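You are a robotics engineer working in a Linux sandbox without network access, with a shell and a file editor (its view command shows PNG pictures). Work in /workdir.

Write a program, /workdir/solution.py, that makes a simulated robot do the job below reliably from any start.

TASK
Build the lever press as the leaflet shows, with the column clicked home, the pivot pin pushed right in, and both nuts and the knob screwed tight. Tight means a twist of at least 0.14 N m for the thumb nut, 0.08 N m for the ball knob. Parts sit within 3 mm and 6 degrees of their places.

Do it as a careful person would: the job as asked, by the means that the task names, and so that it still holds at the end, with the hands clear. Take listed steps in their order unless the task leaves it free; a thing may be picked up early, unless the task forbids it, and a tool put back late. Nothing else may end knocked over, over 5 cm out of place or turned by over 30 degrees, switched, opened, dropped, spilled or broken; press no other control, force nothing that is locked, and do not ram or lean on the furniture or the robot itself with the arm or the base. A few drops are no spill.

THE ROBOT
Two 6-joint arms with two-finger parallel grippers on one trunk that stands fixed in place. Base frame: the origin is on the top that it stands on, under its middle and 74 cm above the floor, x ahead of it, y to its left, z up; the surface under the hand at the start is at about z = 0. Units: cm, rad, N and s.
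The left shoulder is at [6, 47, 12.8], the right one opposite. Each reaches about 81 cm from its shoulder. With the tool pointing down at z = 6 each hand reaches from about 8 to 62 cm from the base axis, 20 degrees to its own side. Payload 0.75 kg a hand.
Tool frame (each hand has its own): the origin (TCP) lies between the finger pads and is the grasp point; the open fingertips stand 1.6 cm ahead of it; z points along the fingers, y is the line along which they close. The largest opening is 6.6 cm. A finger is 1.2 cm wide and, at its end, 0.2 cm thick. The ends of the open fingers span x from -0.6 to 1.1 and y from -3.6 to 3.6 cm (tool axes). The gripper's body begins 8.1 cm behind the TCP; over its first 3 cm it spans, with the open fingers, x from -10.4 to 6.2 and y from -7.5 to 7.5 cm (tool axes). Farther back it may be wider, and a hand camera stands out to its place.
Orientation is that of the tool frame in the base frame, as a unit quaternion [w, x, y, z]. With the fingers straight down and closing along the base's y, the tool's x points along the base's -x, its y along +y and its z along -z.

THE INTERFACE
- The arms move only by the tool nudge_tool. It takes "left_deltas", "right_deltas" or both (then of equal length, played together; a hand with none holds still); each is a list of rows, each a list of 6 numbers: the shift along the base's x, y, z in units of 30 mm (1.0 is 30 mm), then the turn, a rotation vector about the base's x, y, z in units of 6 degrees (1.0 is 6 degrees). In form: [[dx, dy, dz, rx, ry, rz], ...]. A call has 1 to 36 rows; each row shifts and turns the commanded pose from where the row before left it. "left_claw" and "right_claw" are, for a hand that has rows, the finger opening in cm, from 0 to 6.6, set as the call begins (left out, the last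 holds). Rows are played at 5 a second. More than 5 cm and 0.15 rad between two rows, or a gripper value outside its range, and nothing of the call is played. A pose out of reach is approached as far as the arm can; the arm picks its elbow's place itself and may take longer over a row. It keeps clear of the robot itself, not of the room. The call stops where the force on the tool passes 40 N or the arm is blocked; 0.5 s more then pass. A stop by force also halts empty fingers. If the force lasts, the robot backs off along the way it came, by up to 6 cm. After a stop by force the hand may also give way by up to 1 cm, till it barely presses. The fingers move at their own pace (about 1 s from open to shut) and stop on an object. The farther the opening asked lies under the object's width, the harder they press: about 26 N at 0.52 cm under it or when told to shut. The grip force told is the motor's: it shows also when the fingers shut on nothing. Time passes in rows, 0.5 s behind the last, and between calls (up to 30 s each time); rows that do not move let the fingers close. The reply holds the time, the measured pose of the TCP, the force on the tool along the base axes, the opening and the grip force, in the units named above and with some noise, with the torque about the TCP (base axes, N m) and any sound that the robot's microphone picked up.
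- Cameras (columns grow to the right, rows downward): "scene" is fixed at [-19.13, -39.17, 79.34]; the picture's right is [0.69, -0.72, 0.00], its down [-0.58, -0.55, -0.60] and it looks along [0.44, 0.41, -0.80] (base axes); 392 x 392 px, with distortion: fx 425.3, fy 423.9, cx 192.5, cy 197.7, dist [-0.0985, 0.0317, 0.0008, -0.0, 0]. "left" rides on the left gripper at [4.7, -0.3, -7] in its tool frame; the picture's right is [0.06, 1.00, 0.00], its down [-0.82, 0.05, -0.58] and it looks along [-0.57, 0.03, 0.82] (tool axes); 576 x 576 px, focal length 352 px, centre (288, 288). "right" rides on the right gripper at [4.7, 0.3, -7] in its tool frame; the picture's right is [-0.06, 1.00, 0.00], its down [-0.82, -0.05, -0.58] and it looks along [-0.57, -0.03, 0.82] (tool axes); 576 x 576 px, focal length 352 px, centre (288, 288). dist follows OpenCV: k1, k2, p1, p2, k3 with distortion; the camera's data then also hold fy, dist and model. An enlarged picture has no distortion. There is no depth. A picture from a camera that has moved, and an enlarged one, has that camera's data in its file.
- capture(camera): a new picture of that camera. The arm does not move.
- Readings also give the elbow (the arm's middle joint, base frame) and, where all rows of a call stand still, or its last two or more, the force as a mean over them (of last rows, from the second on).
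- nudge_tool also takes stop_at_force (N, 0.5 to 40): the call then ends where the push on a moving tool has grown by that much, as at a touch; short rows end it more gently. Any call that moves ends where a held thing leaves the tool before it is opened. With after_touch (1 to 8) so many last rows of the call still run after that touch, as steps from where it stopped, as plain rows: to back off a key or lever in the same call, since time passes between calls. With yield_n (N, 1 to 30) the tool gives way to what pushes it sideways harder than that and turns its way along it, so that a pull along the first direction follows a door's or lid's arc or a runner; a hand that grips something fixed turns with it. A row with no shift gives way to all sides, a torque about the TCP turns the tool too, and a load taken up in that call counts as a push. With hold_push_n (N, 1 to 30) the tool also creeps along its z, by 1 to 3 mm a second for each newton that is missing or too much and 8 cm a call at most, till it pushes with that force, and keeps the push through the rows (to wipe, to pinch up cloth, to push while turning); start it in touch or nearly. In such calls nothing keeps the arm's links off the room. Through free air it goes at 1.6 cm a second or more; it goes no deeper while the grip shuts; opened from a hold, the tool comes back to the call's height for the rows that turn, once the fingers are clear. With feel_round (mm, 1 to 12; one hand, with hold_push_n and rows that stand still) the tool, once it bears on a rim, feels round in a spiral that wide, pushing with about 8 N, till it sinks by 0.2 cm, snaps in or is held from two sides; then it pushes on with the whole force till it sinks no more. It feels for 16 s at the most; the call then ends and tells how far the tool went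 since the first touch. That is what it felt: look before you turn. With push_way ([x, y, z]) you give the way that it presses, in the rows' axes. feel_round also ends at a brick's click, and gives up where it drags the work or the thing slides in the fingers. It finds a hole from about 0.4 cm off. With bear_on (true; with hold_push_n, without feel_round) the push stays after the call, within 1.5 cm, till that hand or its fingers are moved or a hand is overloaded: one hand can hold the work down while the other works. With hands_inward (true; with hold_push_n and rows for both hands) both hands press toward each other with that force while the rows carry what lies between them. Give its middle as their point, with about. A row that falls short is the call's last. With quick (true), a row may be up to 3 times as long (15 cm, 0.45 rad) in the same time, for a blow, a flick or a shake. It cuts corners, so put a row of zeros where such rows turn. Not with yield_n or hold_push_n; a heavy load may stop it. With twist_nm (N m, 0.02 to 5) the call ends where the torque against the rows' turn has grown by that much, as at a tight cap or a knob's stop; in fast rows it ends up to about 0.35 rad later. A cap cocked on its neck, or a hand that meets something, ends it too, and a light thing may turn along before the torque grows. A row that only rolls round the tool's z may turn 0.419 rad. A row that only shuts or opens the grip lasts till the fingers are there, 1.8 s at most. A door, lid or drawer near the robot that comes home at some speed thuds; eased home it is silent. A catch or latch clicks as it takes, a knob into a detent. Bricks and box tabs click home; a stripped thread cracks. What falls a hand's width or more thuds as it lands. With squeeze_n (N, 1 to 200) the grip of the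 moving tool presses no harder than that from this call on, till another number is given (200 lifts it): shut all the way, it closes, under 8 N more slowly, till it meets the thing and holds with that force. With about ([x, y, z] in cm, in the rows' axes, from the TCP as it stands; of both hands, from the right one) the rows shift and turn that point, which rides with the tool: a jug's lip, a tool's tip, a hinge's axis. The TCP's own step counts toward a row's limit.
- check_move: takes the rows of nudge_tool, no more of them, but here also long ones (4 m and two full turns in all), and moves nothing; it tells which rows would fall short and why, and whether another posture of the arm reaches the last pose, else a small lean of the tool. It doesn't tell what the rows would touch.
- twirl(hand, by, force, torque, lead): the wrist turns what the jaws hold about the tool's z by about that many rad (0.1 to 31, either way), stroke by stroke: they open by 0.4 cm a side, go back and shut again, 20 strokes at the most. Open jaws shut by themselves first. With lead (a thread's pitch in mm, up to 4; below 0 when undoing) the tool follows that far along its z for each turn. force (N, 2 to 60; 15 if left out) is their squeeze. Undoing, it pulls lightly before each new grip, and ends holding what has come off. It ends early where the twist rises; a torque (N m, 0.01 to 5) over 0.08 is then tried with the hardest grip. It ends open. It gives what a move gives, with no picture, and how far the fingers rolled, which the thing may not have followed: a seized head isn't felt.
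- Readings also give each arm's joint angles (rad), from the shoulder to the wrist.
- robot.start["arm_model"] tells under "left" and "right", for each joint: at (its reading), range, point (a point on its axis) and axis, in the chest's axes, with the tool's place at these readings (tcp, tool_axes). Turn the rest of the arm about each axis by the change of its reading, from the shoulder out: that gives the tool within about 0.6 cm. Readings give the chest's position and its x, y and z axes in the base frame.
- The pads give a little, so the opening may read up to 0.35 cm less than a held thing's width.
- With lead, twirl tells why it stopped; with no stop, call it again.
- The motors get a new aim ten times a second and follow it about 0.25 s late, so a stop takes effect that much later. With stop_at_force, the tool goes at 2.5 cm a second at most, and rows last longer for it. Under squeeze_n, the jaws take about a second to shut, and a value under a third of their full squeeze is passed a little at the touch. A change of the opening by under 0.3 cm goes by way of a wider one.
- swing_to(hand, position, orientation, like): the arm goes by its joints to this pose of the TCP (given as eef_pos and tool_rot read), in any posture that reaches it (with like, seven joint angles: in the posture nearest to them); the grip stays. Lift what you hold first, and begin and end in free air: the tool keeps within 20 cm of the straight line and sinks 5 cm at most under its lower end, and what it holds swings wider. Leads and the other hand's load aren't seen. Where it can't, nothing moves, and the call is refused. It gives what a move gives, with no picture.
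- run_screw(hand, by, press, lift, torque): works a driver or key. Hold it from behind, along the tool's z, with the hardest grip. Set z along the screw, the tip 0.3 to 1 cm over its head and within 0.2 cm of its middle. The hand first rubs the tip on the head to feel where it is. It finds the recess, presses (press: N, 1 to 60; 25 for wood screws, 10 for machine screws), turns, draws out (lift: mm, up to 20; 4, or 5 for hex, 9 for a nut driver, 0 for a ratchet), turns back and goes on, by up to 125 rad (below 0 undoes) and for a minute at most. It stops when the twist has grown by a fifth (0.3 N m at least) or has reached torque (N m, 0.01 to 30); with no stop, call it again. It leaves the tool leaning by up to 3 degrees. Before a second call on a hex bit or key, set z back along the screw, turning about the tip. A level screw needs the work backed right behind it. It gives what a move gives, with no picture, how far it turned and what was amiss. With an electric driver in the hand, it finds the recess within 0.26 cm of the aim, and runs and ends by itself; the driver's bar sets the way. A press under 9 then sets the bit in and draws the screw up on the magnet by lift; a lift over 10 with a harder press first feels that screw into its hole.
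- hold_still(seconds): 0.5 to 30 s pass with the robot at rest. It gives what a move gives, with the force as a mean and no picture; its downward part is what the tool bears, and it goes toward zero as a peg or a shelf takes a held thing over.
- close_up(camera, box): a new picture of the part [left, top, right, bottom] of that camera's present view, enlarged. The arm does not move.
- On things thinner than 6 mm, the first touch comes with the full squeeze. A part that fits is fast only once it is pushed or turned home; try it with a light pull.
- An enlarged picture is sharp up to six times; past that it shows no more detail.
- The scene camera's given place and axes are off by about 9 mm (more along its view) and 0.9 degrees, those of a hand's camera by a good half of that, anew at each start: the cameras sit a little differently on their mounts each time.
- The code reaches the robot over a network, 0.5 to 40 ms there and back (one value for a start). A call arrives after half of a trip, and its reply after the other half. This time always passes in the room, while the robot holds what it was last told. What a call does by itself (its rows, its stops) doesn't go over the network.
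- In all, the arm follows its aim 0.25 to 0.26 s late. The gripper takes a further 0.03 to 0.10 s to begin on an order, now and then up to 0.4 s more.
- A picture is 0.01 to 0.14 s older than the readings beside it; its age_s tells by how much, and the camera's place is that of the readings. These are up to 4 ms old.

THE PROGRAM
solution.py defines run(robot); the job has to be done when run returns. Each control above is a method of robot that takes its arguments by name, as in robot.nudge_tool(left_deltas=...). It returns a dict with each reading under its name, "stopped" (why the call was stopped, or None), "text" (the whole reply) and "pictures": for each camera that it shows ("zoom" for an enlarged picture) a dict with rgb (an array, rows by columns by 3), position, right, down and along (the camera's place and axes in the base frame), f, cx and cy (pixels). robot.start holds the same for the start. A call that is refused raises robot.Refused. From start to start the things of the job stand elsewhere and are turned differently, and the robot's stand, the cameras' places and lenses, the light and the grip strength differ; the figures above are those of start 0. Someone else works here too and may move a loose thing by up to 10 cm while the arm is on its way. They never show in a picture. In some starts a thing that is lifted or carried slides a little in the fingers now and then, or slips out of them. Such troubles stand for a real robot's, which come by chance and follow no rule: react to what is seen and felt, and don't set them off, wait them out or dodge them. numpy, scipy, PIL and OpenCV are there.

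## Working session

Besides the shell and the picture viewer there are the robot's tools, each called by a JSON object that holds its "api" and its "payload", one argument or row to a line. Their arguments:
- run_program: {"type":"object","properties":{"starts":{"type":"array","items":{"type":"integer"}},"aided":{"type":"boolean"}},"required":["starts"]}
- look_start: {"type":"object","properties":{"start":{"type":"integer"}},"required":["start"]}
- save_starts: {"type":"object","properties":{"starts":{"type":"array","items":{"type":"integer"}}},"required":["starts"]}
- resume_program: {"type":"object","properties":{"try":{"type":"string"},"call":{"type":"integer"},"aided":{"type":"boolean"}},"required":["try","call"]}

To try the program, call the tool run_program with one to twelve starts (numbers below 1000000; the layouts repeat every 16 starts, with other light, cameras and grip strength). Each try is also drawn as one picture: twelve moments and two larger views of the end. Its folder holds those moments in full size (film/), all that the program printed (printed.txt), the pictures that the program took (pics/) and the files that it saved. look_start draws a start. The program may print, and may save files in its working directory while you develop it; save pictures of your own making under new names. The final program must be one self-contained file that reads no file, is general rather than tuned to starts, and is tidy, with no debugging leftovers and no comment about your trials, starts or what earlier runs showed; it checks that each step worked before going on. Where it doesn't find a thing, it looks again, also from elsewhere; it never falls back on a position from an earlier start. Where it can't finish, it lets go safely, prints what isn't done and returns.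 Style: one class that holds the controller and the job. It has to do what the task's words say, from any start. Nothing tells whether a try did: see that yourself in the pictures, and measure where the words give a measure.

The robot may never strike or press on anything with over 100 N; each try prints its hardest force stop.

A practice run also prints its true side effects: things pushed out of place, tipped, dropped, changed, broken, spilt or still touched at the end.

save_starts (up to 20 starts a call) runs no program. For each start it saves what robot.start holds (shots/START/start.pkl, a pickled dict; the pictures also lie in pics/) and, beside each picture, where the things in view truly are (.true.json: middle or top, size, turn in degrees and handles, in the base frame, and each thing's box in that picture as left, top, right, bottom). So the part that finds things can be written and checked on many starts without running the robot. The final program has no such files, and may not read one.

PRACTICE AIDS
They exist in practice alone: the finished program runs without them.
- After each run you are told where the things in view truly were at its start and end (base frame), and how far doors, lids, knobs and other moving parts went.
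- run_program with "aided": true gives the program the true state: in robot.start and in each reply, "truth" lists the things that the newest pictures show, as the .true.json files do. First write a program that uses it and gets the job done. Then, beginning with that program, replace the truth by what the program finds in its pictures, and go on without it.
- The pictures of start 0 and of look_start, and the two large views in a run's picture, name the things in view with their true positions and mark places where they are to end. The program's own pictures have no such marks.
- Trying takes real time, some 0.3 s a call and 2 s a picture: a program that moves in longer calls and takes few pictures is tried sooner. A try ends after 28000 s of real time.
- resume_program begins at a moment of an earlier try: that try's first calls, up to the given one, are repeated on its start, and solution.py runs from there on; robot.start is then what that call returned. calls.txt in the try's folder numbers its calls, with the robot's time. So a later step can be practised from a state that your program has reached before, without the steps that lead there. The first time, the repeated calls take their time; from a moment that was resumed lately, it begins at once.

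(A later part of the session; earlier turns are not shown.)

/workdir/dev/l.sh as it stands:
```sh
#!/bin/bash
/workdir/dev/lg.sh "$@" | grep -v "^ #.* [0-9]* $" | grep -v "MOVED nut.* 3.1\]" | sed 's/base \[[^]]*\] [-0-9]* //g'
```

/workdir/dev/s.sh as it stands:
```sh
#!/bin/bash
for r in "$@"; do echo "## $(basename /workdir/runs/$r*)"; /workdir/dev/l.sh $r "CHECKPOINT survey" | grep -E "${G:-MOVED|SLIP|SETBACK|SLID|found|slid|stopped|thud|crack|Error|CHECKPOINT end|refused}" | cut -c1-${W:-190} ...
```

{"api": "run_program", "payload": {
  "starts": [16,24,30,25,27,31,18,20,22,26,29],
  "aided": true
}}

```text
start 16: the program ran to its end; ended at 1539 s after 1289 calls; force stops 7, the hardest at 40 N; side effects: none; picture: runs/053_start16/film.png
truly, at the start (base frame, cm): press base middle [24.8, 2.8, 1.9], turned 65.0 degrees; die plate middle [17.4, 36.9, 0.5], turned 162.0 degrees; brass nest middle [10.0, 11.2, 1.2], turned -175.0 degrees; press head middle [42.6, 33.4, 4.4], turned -74.0 degrees; guide bush middle [33.4, -14.0, 1.9], turned 13.0 degrees; return spring middle [17.1, -10.8, 1.1], turned 49.0 degrees; steel ram middle [24.3, -18.5, 5.2], turned -85.0 degrees; finger guard middle [24.7, -23.7, 3.4], turned -85.0 degrees; red lever middle [9.9, -14.9, 1.6], turned -61.0 degrees; pivot pin middle [25.1, -31.0, 0.9], turned -62.0 degrees; thumb nut middle [15.6, 26.9, 0.7], turned -116.0 degrees; square column middle [26.3, 26.1, 5.6], turned -47.0 degrees; ball knob middle [10.9, -30.5, 1.4], turned 51.0 degrees; wooden holder middle [24.5, -21.1, 1.5], turned -85.0 degrees; leaflet middle [49.6, 3.2, 13.3], turned -94.0 degrees
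truly, at the end (base frame, cm): press base middle [24.1, 0.5, 1.9], turned 57.0 degrees; die plate middle [24.3, 0.9, 1.9], turned -123.0 degrees; brass nest middle [24.3, 0.9, 2.6], turned -123.0 degrees; press head middle [22.6, -1.7, 14.8], turned 57.0 degrees; guide bush middle [24.4, 0.9, 12.1], turned 175.0 degrees; return spring middle [24.4, 1.0, 14.6], turned 117.0 degrees; steel ram middle [24.4, 0.9, 11.9], turned -109.0 degrees; finger guard middle [27.5, 5.8, 4.4], turned -123.0 degrees; red lever middle [24.7, 1.5, 18.3], turned 57.0 degrees; pivot pin middle [23.0, -2.6, 17.9], turned 57.0 degrees; thumb nut middle [21.6, 2.7, 3.1], turned -142.0 degrees; square column middle [20.8, -4.5, 7.0], turned 57.0 degrees; ball knob middle [27.8, 6.2, 19.9], turned 19.0 degrees; wooden holder middle [24.2, -21.3, 1.5], turned -84.0 degrees
Setback: the nest is not where it was.
Setback: the left arm was stopped on its way.
solution.py:1762: RuntimeWarning: invalid value encountered in multiply
  home, arm.exit = frame(thing.gap * way) @ arm.tool @ arm.hold, -way * (depth + 0.5)
solution.py:1762: RuntimeWarning: invalid value encountered in matmul
  home, arm.exit = frame(thing.gap * way) @ arm.tool @ arm.hold, -way * (depth + 0.5)
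Setback: the lever is not home.
The press is built.

start 24: the program ran to its end; ended at 798 s after 542 calls; force stops 0; side effects: none; picture: runs/053_start24/film.png
truly, at the start (base frame, cm): press base middle [24.8, -3.5, 1.9], turned -140.0 degrees; die plate middle [2.9, 8.7, 0.5], turned -82.0 degrees; brass nest middle [25.8, 11.7, 1.2], turned -42.0 degrees; press head middle [44.5, 26.4, 4.4], turned 67.0 degrees; return spring middle [39.8, -29.2, 1.1], turned 167.0 degrees; steel ram middle [34.4, -18.3, 5.2], turned -84.0 degrees; finger guard middle [34.9, -23.4, 3.4], turned -84.0 degrees; red lever middle [21.9, -23.7, 1.6], turned -136.0 degrees; pivot pin middle [8.7, -30.2, 0.9], turned -73.0 degrees; thumb nut middle [12.2, 30.8, 0.7], turned -29.0 degrees; thumb nut middle [8.8, 35.6, 0.7], turned -19.0 degrees; square column middle [27.2, 21.6, 5.6], turned -48.0 degrees; ball knob middle [22.4, -36.2, 1.4], turned 164.0 degrees; wooden holder middle [34.7, -20.9, 1.5], turned -84.0 degrees; leaflet middle [55.1, -4.5, 13.3], turned -89.0 degrees
truly, at the end (base frame, cm): press base middle [24.8, -3.5, 1.9], turned -140.0 degrees; die plate middle [24.4, -3.8, 1.9], turned 40.0 degrees; brass nest middle [25.8, 11.7, 1.2], turned -42.0 degrees; press head middle [44.5, 26.4, 4.4], turned 67.0 degrees; guide bush middle [40.8, -33.6, 1.9], turned 152.0 degrees; return spring middle [39.8, -29.2, 1.1], turned 167.0 degrees; steel ram middle [34.4, -18.3, 5.2], turned -84.0 degrees; finger guard middle [34.9, -23.4, 3.4], turned -84.0 degrees; red lever middle [21.9, -23.7, 1.6], turned -136.0 degrees; pivot pin middle [8.7, -30.2, 0.9], turned -73.0 degrees; thumb nut middle [22.3, -1.3, 3.1], turned -54.0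 degrees; thumb nut middle [8.8, 35.6, 0.7], turned -19.0 degrees; square column middle [27.2, 21.6, 5.6], turned -48.0 degrees; ball knob middle [22.4, -36.2, 1.4], turned 164.0 degrees; wooden holder middle [34.7, -20.9, 1.5], turned -84.0 degrees
Setback: there is no grip that takes the nut to its place.
Setback: there is no grip that takes the nut to its place.
Setback: there is no grip that takes the nut to its place.
Setback: there is no grip that takes the nut to its place.
Setback: there is no grip that takes the nut to its place.
Setback: there is no grip that takes the nut to its place.
Setback: there is no grip that takes the nut to its place.
Setback: there is no grip that takes the nut to its place.
Setback: there is no grip that takes the nut to its place.
Setback: there is no grip that takes the nut to its place.
Not fitted: nut, nest, guard, column, head, bush, spring, ram, lever, pin, knob.

start 30: the program ran to its end; ended at 1374 s after 1147 calls; force stops 2, the hardest at 40 N; side effects: none; picture: runs/053_start30/film.png
truly, at the start (base frame, cm): press base middle [15.7, -0.8, 1.9], turned -110.0 degrees; die plate middle [5.0, 23.1, 0.5], turned 88.0 degrees; brass nest middle [33.1, 5.7, 1.2], turned -58.0 degrees; press head middle [18.5, 41.1, 4.4], turned 39.0 degrees; guide bush middle [7.6, -21.2, 1.9], turned -52.0 degrees; return spring middle [17.5, -22.7, 1.1], turned -38.0 degrees; steel ram middle [32.9, -28.8, 5.2], turned -60.0 degrees; finger guard middle [35.5, -33.3, 3.4], turned -60.0 degrees; red lever middle [37.2, -8.4, 1.6], turned 154.0 degrees; pivot pin middle [12.1, -35.3, 0.9], turned -119.0 degrees; thumb nut middle [16.9, 19.5, 0.7], turned 35.0 degrees; thumb nut middle [21.9, 33.3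, 0.7], turned 153.0 degrees; square column middle [37.1, 16.7, 5.6], turned -57.0 degrees; ball knob middle [20.6, -39.8, 1.4], turned -175.0 degrees; wooden holder middle [34.2, -31.0, 1.5], turned -60.0 degrees; leaflet middle [56.4, -2.8, 13.3], turned -90.0 degrees
truly, at the end (base frame, cm): press base middle [15.7, -0.8, 1.9], turned -110.0 degrees; die plate middle [15.5, -1.3, 1.9], turned 70.0 degrees; brass nest middle [15.4, -1.3, 2.6], turned -110.0 degrees; press head middle [16.6, 1.7, 14.8], turned -110.0 degrees; guide bush middle [15.5, -1.3, 12.1], turned -54.0 degrees; steel ram middle [15.5, -1.3, 11.9], turned -21.0 degrees; finger guard middle [13.5, -6.8, 4.4], turned 70.0 degrees; red lever middle [15.1, -1.8, 18.3], turned -112.0 degrees; pivot pin middle [15.9, 2.4, 17.9], turned -111.0 degrees; thumb nut middle [12.5, -0.2, 3.1], turned -17.0 degrees; thumb nut middle [18.5, -2.4, 3.1], turned -35.0 degrees; square column middle [17.7, 4.8, 7.0], turned -110.0 degrees; ball knob middle [13.0, -7.1, 19.9], turned -107.0 degrees; wooden holder middle [34.1, -31.1, 1.5], turned -60.0 degrees
Setback: the left arm was stopped on its way.
Setback: the left arm was stopped on its way.
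Setback: the lever is not home.
Setback: the knob is not where it was.
The press is built.

start 25: the program ran to its end; ended at 1430 s after 1151 calls; force stops 0; side effects: none; picture: runs/053_start25/film.png
truly, at the start (base frame, cm): press base middle [20.3, -5.6, 1.9], turned 30.0 degrees; die plate middle [32.9, 32.1, 0.5], turned -63.0 degrees; brass nest middle [39.3, 1.5, 1.2], turned -141.0 degrees; press head middle [22.8, 13.7, 4.4], turned 70.0 degrees; guide bush middle [46.5, -34.5, 1.9], turned -169.0 degrees; return spring middle [24.6, -37.2, 1.1], turned -93.0 degrees; steel ram middle [39.5, -17.8, 5.2], turned -112.0 degrees; finger guard middle [37.5, -22.6, 3.4], turned -112.0 degrees; red lever middle [28.4, -25.3, 1.6], turned -82.0 degrees; pivot pin middle [22.7, -26.9, 0.9], turned -100.0 degrees; thumb nut middle [31.4, 18.3, 0.7], turned -116.0 degrees; thumb nut middle [13.8, 35.0, 0.7], turned 70.0 degrees; square column middle [38.9, 17.5, 5.6], turned -95.0 degrees; wooden holder middle [38.5, -20.2, 1.5], turned -112.0 degrees; leaflet middle [56.4, -5.8, 13.3], turned -90.0 degrees
truly, at the end (base frame, cm): press base middle [20.3, -5.7, 1.9], turned 30.0 degrees; die plate middle [20.7, -5.5, 1.9], turned -150.0 degrees; brass nest middle [20.7, -5.5, 2.6], turned -150.0 degrees; press head middle [18.0, -7.0, 14.8], turned 30.0 degrees; guide bush middle [20.7, -5.4, 12.1], turned -59.0 degrees; return spring middle [20.7, -5.4, 14.6], turned 85.0 degrees; steel ram middle [20.7, -5.4, 11.9], turned -33.0 degrees; finger guard middle [25.8, -2.5, 4.4], turned 31.0 degrees; red lever middle [21.4, -5.2, 18.3], turned 28.0 degrees; pivot pin middle [17.9, -8.0, 18.0], turned 31.0 degrees; thumb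 nut middle [19.1, -2.7, 3.1], turned -68.0 degrees; thumb nut middle [22.3, -8.2, 3.1], turned 12.0 degrees; square column middle [15.1, -8.7, 7.0], turned 120.0 degrees; ball knob middle [26.3, -2.5, 19.9], turned 73.0 degrees; wooden holder middle [38.3, -20.3, 1.5], turned -112.0 degrees
Setback: the nut is not where it was.
Setback: the right arm has no clear way.
Setback: the knob has slid in the fingers.
The press is built.

start 27: the program ran to its end; ended at 4780 s after 2826 calls; force stops 0; side effects: none; picture: runs/053_start27/film.png
truly, at the start (base frame, cm): press base middle [22.9, -13.6, 1.9], turned 76.0 degrees; die plate middle [16.2, 17.5, 0.5], turned 138.0 degrees; brass nest middle [25.4, 32.4, 1.2], turned 22.0 degrees; press head middle [38.8, 15.9, 4.4], turned 129.0 degrees; guide bush middle [28.4, 3.9, 1.9], turned 91.0 degrees; return spring middle [37.0, -3.0, 1.1], turned 129.0 degrees; steel ram middle [41.6, -24.8, 5.2], turned -101.0 degrees; finger guard middle [40.6, -29.9, 3.4], turned -101.0 degrees; red lever middle [33.2, -21.0, 1.6], turned -90.0 degrees; pivot pin middle [17.3, -28.2, 0.9], turned -85.0 degrees; thumb nut middle [18.6, 31.3, 0.7], turned 117.0 degrees; thumb nut middle [34.1, 44.3, 0.7], turned -52.0 degrees; square column middle [40.4, 24.2, 5.6], turned -75.0 degrees; ball knob middle [19.3, -40.4, 1.4], turned -141.0 degrees; wooden holder middle [41.1, -27.3, 1.5], turned -101.0 degrees; leaflet middle [57.2, 9.3, 13.3], turned -91.0 degrees
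truly, at the end (base frame, cm): press base middle [25.1, -12.5, 1.9], turned 71.0 degrees; brass nest middle [25.4, -12.0, 2.6], turned -109.0 degrees; press head middle [24.3, -15.0, 14.8], turned 72.0 degrees; guide bush middle [25.2, -12.0, 12.2], turned -64.0 degrees; return spring middle [25.2, -11.9, 14.6], turned -29.0 degrees; steel ram middle [25.2, -12.0, 11.9], turned 132.0 degrees; finger guard middle [27.1, -6.6, 4.4], turned -109.0 degrees; red lever middle [28.5, -5.4, 7.7], turned 76.0 degrees; pivot pin middle [17.3, -28.2, 0.9], turned -85.0 degrees; thumb nut middle [22.3, -11.0, 3.1], turned 43.0 degrees; square column middle [23.2, -18.2, 7.0], turned -108.0 degrees; ball knob middle [19.3, -40.4, 1.4], turned -141.0 degrees; wooden holder middle [41.1, -27.3, 1.5], turned -101.0 degrees
Setback: the nut has left its stud.
Setback: the lever is not home.
Setback: the lever is nowhere to be seen.
Setback: the lever is nowhere to be seen.
Setback: the lever is not where it was.
Setback: the lever is nowhere to be seen.
Setback: the lever is not where it was.
Setback: the lever is nowhere to be seen.
Setback: the lever is nowhere to be seen.
Setback: the lever is nowhere to be seen.
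Setback: the lever is nowhere to be seen.
Setback: the lever is nowhere to be seen.
Setback: the lever is nowhere to be seen.
Setback: the lever is nowhere to be seen.
Setback: the lever is nowhere to be seen.
Setback: the lever is nowhere to be seen.
Setback: the lever is nowhere to be seen.
Setback: the lever is nowhere to be seen.
Setback: the lever is nowhere to be seen.
Not fitted: lever, pin, knob.

start 31: the program ran to its end; ended at 1544 s after 1172 calls; force stops 2, the hardest at 40 N; side effects: none; picture: runs/053_start31/film.png
truly, at the start (base frame, cm): press base middle [37.1, -3.3, 1.9], turned -96.0 degrees; die plate middle [41.7, 12.1, 0.5], turned -117.0 degrees; brass nest middle [20.9, 3.6, 1.2], turned 16.0 degrees; press head middle [35.7, 29.3, 4.4], turned -70.0 degrees; guide bush middle [27.0, 10.6, 1.9], turned 31.0 degrees; return spring middle [44.3, -28.9, 1.1], turned 56.0 degrees; steel ram middle [34.9, -21.0, 5.2], turned -80.0 degrees; finger guard middle [35.8, -26.1, 3.4], turned -80.0 degrees; red lever middle [22.9, -15.0, 1.6], turned -124.0 degrees; pivot pin middle [13.9, -26.6, 0.9], turned -123.0 degrees; thumb nut middle [12.8, 23.5, 0.7], turned 140.0 degrees; thumb nut middle [38.5, 44.2, 0.7], turned 174.0 degrees; square column middle [38.7, 20.2, 5.6], turned -50.0 degrees; ball knob middle [22.8, -44.6, 1.4], turned -59.0 degrees; wooden holder middle [35.4, -23.5, 1.5], turned -80.0 degrees; leaflet middle [60.4, 2.9, 13.3], turned -86.0 degrees
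truly, at the end (base frame, cm): press base middle [36.0, -4.3, 1.9], turned -76.0 degrees; die plate middle [36.1, -4.8, 1.9], turned -76.0 degrees; brass nest middle [36.1, -4.7, 2.6], turned -76.0 degrees; press head middle [35.3, -1.7, 14.8], turned -76.0 degrees; guide bush middle [36.1, -4.8, 12.1], turned 103.0 degrees; finger guard middle [37.5, -10.5, 4.4], turned -76.0 degrees; red lever middle [36.3, -5.4, 18.3], turned -76.0 degrees; pivot pin middle [34.5, -1.4, 18.0], turned -76.0 degrees; thumb nut middle [33.0, -5.5, 3.1], turned 83.0 degrees; thumb nut middle [39.2, -4.0, 3.1], turned 33.0 degrees; square column middle [34.5, 1.5, 7.0], turned -76.0 degrees; ball knob middle [37.6, -10.9, 19.9], turned -52.0 degrees; wooden holder middle [35.2, -23.6, 1.5], turned -79.0 degrees
Setback: the nut has left its stud.
Setback: the nest is not where it was.
Setback: the head slipped out of the fingers.
Setback: the spring has slid in the fingers.
The press is built.

start 18: the program ran to its end; ended at 1274 s after 1000 calls; force stops 0; side effects: none; picture: runs/053_start18/film.png
truly, at the start (base frame, cm): press base middle [38.7, -14.4, 1.9], turned 178.0 degrees; die plate middle [17.9, -9.4, 0.5], turned 157.0 degrees; brass nest middle [25.3, 5.4, 1.2], turned 171.0 degrees; press head middle [42.1, 32.4, 4.4], turned -171.0 degrees; guide bush middle [28.5, -48.1, 1.9], turned 152.0 degrees; return spring middle [15.8, -26.4, 1.1], turned 130.0 degrees; steel ram middle [41.1, -31.1, 5.2], turned -74.0 degrees; finger guard middle [42.6, -36.1, 3.4], turned -74.0 degrees; red lever middle [31.9, -30.7, 1.6], turned -93.0 degrees; pivot pin middle [26.6, -37.9, 0.9], turned -123.0 degrees; thumb nut middle [20.4, 11.3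, 0.7], turned -71.0 degrees; thumb nut middle [26.4, 27.2, 0.7], turned -71.0 degrees; square column middle [46.4, 9.4, 5.6], turned -123.0 degrees; ball knob middle [18.3, -37.4, 1.4], turned 103.0 degrees; wooden holder middle [41.8, -33.6, 1.5], turned -74.0 degrees; leaflet middle [60.7, -14.8, 13.3], turned -89.0 degrees
truly, at the end (base frame, cm): press base middle [38.6, -14.5, 1.9], turned 179.0 degrees; die plate middle [38.1, -14.4, 1.9], turned 178.0 degrees; brass nest middle [38.1, -14.5, 2.6], turned 178.0 degrees; press head middle [41.3, -14.6, 14.8], turned 179.0 degrees; guide bush middle [38.1, -14.5, 12.1], turned 159.0 degrees; return spring middle [38.1, -14.5, 14.6], turned 63.0 degrees; steel ram middle [38.1, -14.5, 11.9], turned -91.0 degrees; finger guard middle [32.3, -14.3, 4.4], turned -1.0 degrees; red lever middle [37.5, -14.4, 18.3], turned 177.0 degrees; pivot pin middle [41.8, -13.8, 17.9], turned 179.0 degrees; thumb nut middle [38.1, -17.7, 3.1], turned -148.0 degrees; thumb nut middle [38.2, -11.3, 3.1], turned -168.0 degrees; square column middle [44.6, -14.6, 7.0], turned -91.0 degrees; ball knob middle [31.8, -14.1, 19.9], turned 55.0 degrees; wooden holder middle [41.8, -33.6, 1.5], turned -74.0 degrees
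The press is built.

start 20: the program ran to its end; ended at 1457 s after 1251 calls; force stops 0; side effects: none; picture: runs/053_start20/film.png
truly, at the start (base frame, cm): press base middle [19.5, 4.4, 1.9], turned 36.0 degrees; die plate middle [16.3, 24.3, 0.5], turned -17.0 degrees; brass nest middle [36.0, 19.3, 1.2], turned 29.0 degrees; press head middle [27.0, 41.7, 4.4], turned 169.0 degrees; guide bush middle [9.9, -8.6, 1.9], turned -75.0 degrees; return spring middle [17.4, -26.0, 1.1], turned 90.0 degrees; steel ram middle [34.0, -19.3, 5.2], turned -121.0 degrees; finger guard middle [31.4, -23.7, 3.4], turned -121.0 degrees; red lever middle [21.4, -19.5, 1.6], turned -95.0 degrees; pivot pin middle [14.0, -20.4, 0.9], turned -125.0 degrees; thumb nut middle [-6.3, 27.6, 0.7], turned 43.0 degrees; thumb nut middle [17.6, 40.2, 0.7], turned 0.0 degrees; square column middle [22.9, 27.6, 5.6], turned -62.0 degrees; ball knob middle [17.7, -32.4, 1.4], turned 90.0 degrees; wooden holder middle [32.7, -21.5, 1.5], turned -121.0 degrees; leaflet middle [50.1, 12.5, 13.3], turned -88.0 degrees
truly, at the end (base frame, cm): press base middle [19.6, 1.8, 1.9], turned 37.0 degrees; die plate middle [20.0, 2.1, 1.9], turned 37.0 degrees; brass nest middle [20.0, 2.1, 2.6], turned -143.0 degrees; press head middle [17.5, 0.2, 14.8], turned 37.0 degrees; guide bush middle [20.0, 2.1, 12.2], turned 143.0 degrees; return spring middle [20.1, 2.2, 14.6], turned -66.0 degrees; steel ram middle [20.0, 2.1, 11.9], turned -128.0 degrees; finger guard middle [24.7, 5.7, 4.4], turned -143.0 degrees; red lever middle [20.6, 2.5, 18.3], turned 36.0 degrees; pivot pin middle [17.5, -0.6, 18.0], turned 37.0 degrees; thumb nut middle [18.1, 4.7, 3.1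], turned 57.0 degrees; thumb nut middle [21.9, -0.4, 3.1], turned 89.0 degrees; square column middle [14.8, -1.8, 7.0], turned 37.0 degrees; ball knob middle [25.1, 5.8, 19.9], turned 20.0 degrees; wooden holder middle [32.4, -21.7, 1.5], turned -120.0 degrees; leaflet middle [50.1, 12.5, 13.3], turned -88.0 degrees
The press is built.

start 22: the program ran to its end; ended at 1234 s after 1111 calls; force stops 0; side effects: none; picture: runs/053_start22/film.png
truly, at the start (base frame, cm): press base middle [20.5, -0.4, 1.9], turned -158.0 degrees; die plate middle [-10.9, 36.6, 0.5], turned -156.0 degrees; brass nest middle [2.9, 28.4, 1.2], turned 47.0 degrees; press head middle [20.1, 24.3, 4.4], turned -96.0 degrees; guide bush middle [16.6, 11.7, 1.9], turned 119.0 degrees; return spring middle [40.9, -31.6, 1.1], turned 106.0 degrees; steel ram middle [30.5, -14.8, 5.2], turned -104.0 degrees; finger guard middle [29.3, -19.9, 3.4], turned -104.0 degrees; red lever middle [8.3, -17.8, 1.6], turned 180.0 degrees; thumb nut middle [11.2, 21.1, 0.7], turned -106.0 degrees; thumb nut middle [25.0, 37.3, 0.7], turned 78.0 degrees; square column middle [26.6, 30.1, 5.6], turned -61.0 degrees; ball knob middle [-0.1, -30.7, 1.4], turned -52.0 degrees; leaflet middle [46.4, 4.8, 13.3], turned -89.0 degrees; wooden holder middle [29.9, -17.4, 1.5], turned -104.0 degrees
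truly, at the end (base frame, cm): press base middle [20.6, -0.5, 1.9], turned -158.0 degrees; die plate middle [20.1, -0.7, 1.9], turned 22.0 degrees; brass nest middle [20.1, -0.7, 2.6], turned 22.0 degrees; press head middle [23.0, 0.5, 14.8], turned -158.0 degrees; guide bush middle [20.1, -0.7, 12.1], turned -102.0 degrees; return spring middle [20.0, -0.7, 14.6], turned 108.0 degrees; steel ram middle [20.1, -0.7, 11.9], turned -114.0 degrees; finger guard middle [14.6, -2.9, 4.4], turned 22.0 degrees; red lever middle [19.4, -0.8, 18.3], turned -160.0 degrees; pivot pin middle [23.2, 1.4, 17.9], turned -158.0 degrees; thumb nut middle [21.3, -3.7, 3.1], turned 165.0 degrees; thumb nut middle [18.9, 2.3, 3.1], turned 89.0 degrees; square column middle [26.1, 1.8, 7.0], turned -158.0 degrees; ball knob middle [14.1, -2.8, 19.9], turned -136.0 degrees; wooden holder middle [29.9, -17.5, 1.5], turned -103.0 degrees; leaflet middle [46.4, 4.8, 13.3], turned -89.0 degrees
Setback: the plate has slid in the fingers.
Setback: the nut has left its stud.
The press is built.

start 26: the program ran to its end; ended at 1745 s after 1340 calls; force stops 0; side effects: none; picture: runs/053_start26/film.png
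truly, at the start (base frame, cm): press base middle [16.0, 10.4, 1.9], turned -112.0 degrees; die plate middle [37.4, 9.6, 0.5], turned 56.0 degrees; brass nest middle [33.2, 35.3, 1.2], turned -86.0 degrees; press head middle [34.1, 24.1, 4.4], turned -87.0 degrees; guide bush middle [28.5, 1.5, 1.9], turned 5.0 degrees; return spring middle [30.7, -6.7, 1.1], turned -20.0 degrees; steel ram middle [40.1, -26.2, 5.2], turned -113.0 degrees; finger guard middle [38.1, -31.0, 3.4], turned -113.0 degrees; red lever middle [27.2, -16.6, 1.6], turned -112.0 degrees; pivot pin middle [16.4, -17.7, 0.9], turned -76.0 degrees; thumb nut middle [20.5, 33.4, 0.7], turned 73.0 degrees; thumb nut middle [20.2, 42.5, 0.7], turned 119.0 degrees; square column middle [43.0, 25.1, 5.6], turned -101.0 degrees; ball knob middle [25.1, -34.3, 1.4], turned -90.0 degrees; wooden holder middle [39.1, -28.6, 1.5], turned -113.0 degrees; leaflet middle [56.9, 5.3, 13.3], turned -93.0 degrees
truly, at the end (base frame, cm): press base middle [16.3, -1.6, 1.9], turned -130.0 degrees; die plate middle [16.0, -2.0, 1.9], turned 50.0 degrees; brass nest middle [16.0, -1.9, 2.6], turned -130.0 degrees; press head middle [18.1, 0.4, 14.8], turned -130.0 degrees; guide bush middle [16.0, -2.0, 12.2], turned -74.0 degrees; finger guard middle [12.3, -6.5, 4.4], turned -129.0 degrees; red lever middle [15.6, -2.6, 18.3], turned -130.0 degrees; pivot pin middle [17.8, 1.3, 18.0], turned -130.0 degrees; thumb nut middle [13.5, 0.1, 3.1], turned 11.0 degrees; thumb nut middle [18.5, -4.0, 3.1], turned 118.0 degrees; square column middle [20.1, 3.0, 7.0], turned -130.0 degrees; ball knob middle [12.0, -6.9, 19.9], turned -70.0 degrees; wooden holder middle [39.0, -28.7, 1.5], turned -113.0 degrees;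 blue carton middle [22.0, -75.0, 1.7], turned 7.0 degrees
Setback: the plate has slid in the fingers.
Setback: the plate slipped out of the fingers.
Setback: the nut has slid in the fingers.
Setback: the head slipped out of the fingers.
Setback: the pin sticks.
Setback: the pin sticks.
The press is built.

start 29: the program ran to its end; ended at 3475 s after 2197 calls; force stops 3, the hardest at 40 N; side effects: none; picture: runs/053_start29/film.png
truly, at the start (base frame, cm): press base middle [25.4, 3.1, 1.9], turned 92.0 degrees; die plate middle [42.0, 10.6, 0.5], turned -156.0 degrees; brass nest middle [33.3, 33.2, 1.2], turned 108.0 degrees; press head middle [51.7, 37.5, 4.4], turned 79.0 degrees; guide bush middle [28.5, -47.0, 1.9], turned -72.0 degrees; return spring middle [14.6, -25.9, 1.1], turned 69.0 degrees; steel ram middle [36.6, -8.4, 5.2], turned -76.0 degrees; finger guard middle [37.9, -13.5, 3.4], turned -76.0 degrees; red lever middle [26.2, -15.3, 1.6], turned 130.0 degrees; pivot pin middle [35.3, -32.8, 0.9], turned -107.0 degrees; thumb nut middle [34.0, 19.2, 0.7], turned -39.0 degrees; thumb nut middle [19.2, 38.6, 0.7], turned -96.0 degrees; square column middle [54.8, 23.5, 5.6], turned -99.0 degrees; ball knob middle [28.1, -37.1, 1.4], turned -53.0 degrees; wooden holder middle [37.3, -10.9, 1.5], turned -76.0 degrees; leaflet middle [59.0, -1.6, 13.3], turned -94.0 degrees
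truly, at the end (base frame, cm): press base middle [19.2, 0.1, 1.9], turned 111.0 degrees; die plate middle [19.0, 0.6, 1.9], turned 111.0 degrees; press head middle [38.6, 3.2, 1.6], turned -30.0 degrees; guide bush middle [40.2, -0.5, 1.7], turned -138.0 degrees; return spring middle [41.4, 1.6, 1.4], turned 149.0 degrees; steel ram middle [40.1, -0.7, 1.7], turned 141.0 degrees; finger guard middle [16.9, 6.1, 4.4], turned -69.0 degrees; red lever middle [43.7, 4.6, 1.3], turned -27.0 degrees; square column middle [21.3, -5.5, 7.0], turned -69.0 degrees; ball knob middle [28.1, -37.1, 1.4], turned -53.0 degrees; wooden holder middle [37.1, -11.1, 1.5], turned -75.0 degrees
Setback: the column slipped out of the fingers.
Setback: the lever is not home.
Setback: the lever is not home.
Setback: the lever is not home.
Setback: the lever is not home.
Setback: the pin sticks.
Setback: the pin slipped out of the fingers.
Setback: the lever is not where it was.
Setback: the lever is nowhere to be seen.
Setback: the lever is nowhere to be seen.
Setback: the lever is nowhere to be seen.
Setback: the lever is nowhere to be seen.
Setback: the lever is nowhere to be seen.
Setback: the lever is nowhere to be seen.
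Setback: the lever is nowhere to be seen.
Not fitted: lever, pin, knob.
```

```bash
cd /workdir && G="MOVED|SETBACK|found truly|slid|stopped|Error|CHECKPOINT end|refused" N=16 W=150 dev/s.sh $(cd runs; ls -d 053_*)
```

```text
## 053_start16
 slid 2 [-0.26 0.15 0.21] 0.7573291522468847
 MOVED nest #484..485 [10. 11.2 1.2] -175.0 -> [11.1 9.2 1.2] -175.0 tilt 0 tools [24. 7. 6.] [22. -38. 27.]
 MOVED nest #485..486 [11.1 9.2 1.2] -175.0 -> [11.6 8.3 1.2] -174.0 tilt 0 tools [10. 11. 8.] [22. -38. 27.]
 MOVED nest #486..487 [11.6 8.3 1.2] -174.0 -> [13.1 5.3 1.2] -173.0 tilt 0 tools [10. 11. 8.] [22. -38. 27.]
 SETBACK the nest is not where it was
 found truly [13.1, 5.3, 1.2] yaw -173.0 tilt 0 believed tilt 0
 #653 swing_to l t=745 {} [21.85 -3.84 14.87] F [-0.7 2.2 -1.3] w 1.55 29 stopped (left hand): the force on the tool passed its limit at 40 N (the rea
 #655 swing_to l t=747 {} [21.65 -3.82 14.96] F [-1. 1. -0.5] w 1.55 29 stopped (left hand): the force on the tool passed its limit at 40 N (the readi
 #659 l t=755 7 [21.63 -4.13 12.72] F [3.6 -15.3 6.2] w 1.56 29 stopped in row 7 (left hand): the force on the tool passed its limit at 40 N (the read
 #660 swing_to l t=756 {} [21.62 -4.03 12.76] F [3.9 -13.3 5.5] w 1.55 29 stopped (left hand): the force on the tool passed its limit at 40 N (the rea
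 #668 l t=767 36 [21.46 -3.39 17.05] F [-11.1 33.3 -12.] w 2.96 0 stopped in row 3 (left hand): the force on the tool passed its limit at 40 N (the re
 #670 l t=770 36 [21.38 -3.46 17.24] F [-6.7 22.4 -10.5] w 2.96 0 stopped in row 6 (left hand): the force on the tool passed its limit at 40 N (the re
 SETBACK the left arm was stopped on its way
 #976 r t=1193 4 [24.01 1.83 18.96] F [-4.9 -14.4 -9.9] w 1.16 29 stopped in row 4 (right hand): the force on the tool passed its limit at 40 N (the r
 SETBACK the lever is not home
CHECKPOINT end real 1312 cpu 95 1289
## 053_start18
CHECKPOINT end real 1093 cpu 53 1000
## 053_start20
 slid 1 [0.22 0.41 0.23] 0.8445200046921153
CHECKPOINT end real 1390 cpu 95 1251
## 053_start22
 SETBACK the plate has slid in the fingers
 SETBACK the nut has left its stud
 found truly [20.6, -0.5, 1.9] yaw -158.0 tilt 0 believed tilt 0
CHECKPOINT end real 1111 cpu 73 1111
## 053_start24
 SETBACK there is no grip that takes the nut to its place
 found truly [8.8, 35.6, 0.7] yaw -19.0 tilt 0 believed tilt 0
 SETBACK there is no grip that takes the nut to its place
 found truly [8.8, 35.6, 0.7] yaw -19.0 tilt 0 believed tilt 0
 SETBACK there is no grip that takes the nut to its place
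 found truly [8.8, 35.6, 0.7] yaw -19.0 tilt 0 believed tilt 0
 SETBACK there is no grip that takes the nut to its place
 found truly [8.8, 35.6, 0.7] yaw -19.0 tilt 0 believed tilt 0
 SETBACK there is no grip that takes the nut to its place
 found truly [8.8, 35.6, 0.7] yaw -19.0 tilt 0 believed tilt 0
 SETBACK there is no grip that takes the nut to its place
 found truly [8.8, 35.6, 0.7] yaw -19.0 tilt 0 believed tilt 0
 SETBACK there is no grip that takes the nut to its place
 found truly [8.8, 35.6, 0.7] yaw -19.0 tilt 0 believed tilt 0
 SETBACK there is no grip that takes the nut to its place
 found truly [8.8, 35.6, 0.7] yaw -19.0 tilt 0 believed tilt 0
## 053_start25
 SETBACK the nut is not where it was
 found truly [5.1, 4.9, 0.7] yaw 103.0 tilt 0 believed tilt 0
 SETBACK the right arm has no clear way
 SETBACK the knob has slid in the fingers
CHECKPOINT end real 1283 cpu 85 1151
## 053_start26
 slid 5 [0.72 0. -0.13] 0.3678276869773677
 SETBACK the plate has slid in the fingers
 #94 l t=172 16 [6.73 11.63 5.56] F [-0.7 -3. -0.6] w 0.0 22 stopped in row 16 (left hand): the held thing left the tool
 SETBACK the plate slipped out of the fingers
 MOVED plate #109..110 [7.4 11.9 0.5] 29.0 -> [11.7 16.4 0.5] 32.0 tilt 0 tools [20. 12. 27.] [23. -37. 28.]
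 MOVED plate #113..114 [12.2 17. 0.5] 31.0 -> [13.3 18.1 0.5] 30.0 tilt 0 tools [1. 15. 6.] [23. -37. 28.]
 MOVED plate #114..115 [13.3 18.1 0.5] 30.0 -> [13.9 18.7 0.5] 28.0 tilt 0 tools [1. 15. 6.] [23. -37. 28.]
 found truly [13.9, 18.7, 0.5] yaw 28.0 tilt 0 believed tilt 0
 SETBACK the nut has slid in the fingers
 #659 l t=842 7 [33.63 23.92 12.75] F [-1. 0.3 -0.5] w 0.0 19 stopped in row 7 (left hand): the held thing left the tool
 SETBACK the head slipped out of the fingers
 found truly [34.0, 24.1, 4.4] yaw -86.0 tilt 0 believed tilt 0
 SETBACK the pin sticks
 SETBACK the pin sticks
CHECKPOINT end real 1615 cpu 120 1340
## 053_start27
 MOVED base #327..328 [22.9 -13.6 1.9] 76.0 -> [25.1 -12.9 1.9] 72.0 tilt 0 tools [22. 38. 27.] [20. -13. 4.]
 MOVED plate #327..328 [23. -13.1 1.9] 76.0 -> [25.3 -12.4 1.9] 72.0 tilt 0 tools [22. 38. 27.] [20. -13. 4.]
 SETBACK the nut has left its stud
 found truly [25.1, -12.5, 1.9] yaw 71.0 tilt 0 believed tilt 0
 MOVED lever #836..837 [25.3 -11.5 18.5] 72.0 -> [28.9 -5.5 7.7] 87.0 tilt 71 tools [22. 38. 27.] [25. -12. 19.]
 SETBACK the lever is not home
 found truly [25.1, -12.5, 1.9] yaw 71.0 tilt 0 believed tilt 0
 SETBACK the lever is nowhere to be seen
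 found truly [25.1, -12.5, 1.9] yaw 71.0 tilt 0 believed tilt 0
 SETBACK the lever is nowhere to be seen
 found truly [25.1, -12.5, 1.9] yaw 71.0 tilt 0 believed tilt 0
 found truly [28.7, -5.4, 7.7] yaw 83.0 tilt 72 believed tilt 87
 SETBACK the lever is not where it was
 SETBACK the lever is nowhere to be seen
 found truly [28.5, -5.4, 7.7] yaw 76.0 tilt 72 believed tilt 88
 SETBACK the lever is not where it was
## 053_start29
 slid 5 [0.73 0.1 0.11] -1.6667408679482292
 #475 r t=678 7 [28.85 -0.5 15.53] F [-2. -2. -2.2] w 0.01 26 stopped in row 7 (right hand): the held thing left the tool
 SETBACK the column slipped out of the fingers
 found truly [28.3, 0.1, 5.6] yaw -120.0 tilt 0 believed tilt 0
 #836 r t=1084 4 [17.72 0.06 19.11] F [-0.3 -5.9 -6.4] w 1.17 33 stopped in row 4 (right hand): the force on the tool passed its limit at 40 N (the re
 SETBACK the lever is not home
 SETBACK the lever is not home
 SETBACK the lever is not home
 SETBACK the lever is not home
 #1060 r t=1372 4 [17.68 0.16 18.9] F [-0.9 -4.9 -3.7] w 1.14 33 stopped in row 4 (right hand): the force on the tool passed its limit at 40 N (the re
 SETBACK the pin sticks
 MOVED head #1127..1128 [18.2 -2.4 14.8] 103.0 -> [20.1 -1.9 15.2] 104.0 tilt 8 tools [22. 38. 27.] [20. -3. 19.]
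 MOVED bush #1127..1128 [17.5 0.7 12.2] -156.0 -> [19. 1.1 12.6] -156.0 tilt 8 tools [22. 38. 27.] [20. -3. 19.]
 MOVED spring #1127..1128 [17.4 0.7 14.7] -70.0 -> [19.3 1.2 15.] -70.0 tilt 8 tools [22. 38. 27.] [20. -3. 19.]
 MOVED ram #1127..1128 [17.5 0.7 12.] -16.0 -> [19. 1.1 12.4] -16.0 tilt 8 tools [22. 38. 27.] [20. -3. 19.]
 MOVED guard #1127..1128 [16.2 6.5 4.4] -77.0 -> [16.8 6.7 4.9] -77.0 tilt 7 tools [22. 38. 27.] [20. -3. 19.]
## 053_start30
 #526 l t=654 7 [19.86 41.48 7.78] F [-0.3 -0.6 4.5] w 2.16 33 stopped in row 5 (left hand): the force on the tool passed its limit at 40 N (the readi
 SETBACK the left arm was stopped on its way
 #533 l t=659 24 [19.84 41.33 8.91] F [0.9 -0.8 4.1] w 2.16 33 stopped in row 3 (left hand): the force on the tool passed its limit at 40 N (the readi
 SETBACK the left arm was stopped on its way
 MOVED head #544..545 [31. 2.7 4.7] 151.0 -> [31.6 3.8 4.4] 151.0 tilt 0 tools [33. 2. 7.] [22. -38. 28.]
 SETBACK the lever is not home
 MOVED knob #990..991 [20.6 -39.8 1.4] -175.0 -> [27.3 -47. 1.4] -174.0 tilt 0 tools [22. 37. 27.] [22. -38. 27.]
 SETBACK the knob is not where it was
 found truly [27.3, -47.0, 1.4] yaw -174.0 tilt 0 believed tilt 0
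CHECKPOINT end real 1263 cpu 122 1147
## 053_start31
 #59 l t=130 9 [38.37 1.53 3.23] F [2.8 -2.7 -0.8] w 4.39 33 stopped in row 5 (left hand): the force on the tool passed its limit at 40 N (the reading
 slid 3 [-0.54 -0.11 0.01] 1.0979012774603438
 MOVED base #227..228 [33.6 -6.5 1.9] -78.0 -> [36. -4.2 1.9] -77.0 tilt 0 tools [22. 38. 27.] [31. -8. 4.]
 MOVED plate #227..228 [33.7 -7. 1.9] -79.0 -> [36.2 -4.7 1.9] -76.0 tilt 0 tools [22. 38. 27.] [31. -8. 4.]
 SETBACK the nut has left its stud
 found truly [36.0, -4.2, 1.9] yaw -77.0 tilt 0 believed tilt 0
 MOVED nest #429..430 [20.9 3.6 1.2] 16.0 -> [20.4 -1.2 1.2] 9.0 tilt 0 tools [22. 38. 27.] [40. -9. 6.]
 SETBACK the nest is not where it was
 MOVED nest #431..432 [20.4 -1.2 1.2] 9.0 -> [20.3 -2.8 1.2] 9.0 tilt 0 tools [22. 38. 27.] [21. 4. 8.]
 found truly [20.3, -2.8, 1.2] yaw 9.0 tilt 0 believed tilt 0
 #628 l t=909 12 [16.49 -0.54 11.05] F [1.6 -10.7 3.9] w 0.0 17 stopped in row 2 (left hand): the held thing left the tool
 SETBACK the head slipped out of the fingers
 found truly [16.0, -1.1, 4.4] yaw -30.0 tilt 0 believed tilt 0
 SETBACK the spring has slid in the fingers
 #1031 r t=1368 2 [33.74 -2. 18.72] F [6. 8.8 6.] w 1.86 33 stopped in row 2 (right hand): the force on the tool passed its limit at 40 N (the reading
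CHECKPOINT end real 1328 cpu 89 1172
```

```bash
cd /workdir; ls; wc -l src/*.py
```

```text
build.py
data
dev
pics
runs
shots
solution.py
src
start0
tmp
   185 src/a_geom.py
   122 src/b_kit.py
   254 src/c_vision.py
   184 src/d_arm.py
   205 src/e_control.py
   423 src/f_sight.py
   275 src/g_plan.py
   222 src/h_steps.py
  1870 total
```

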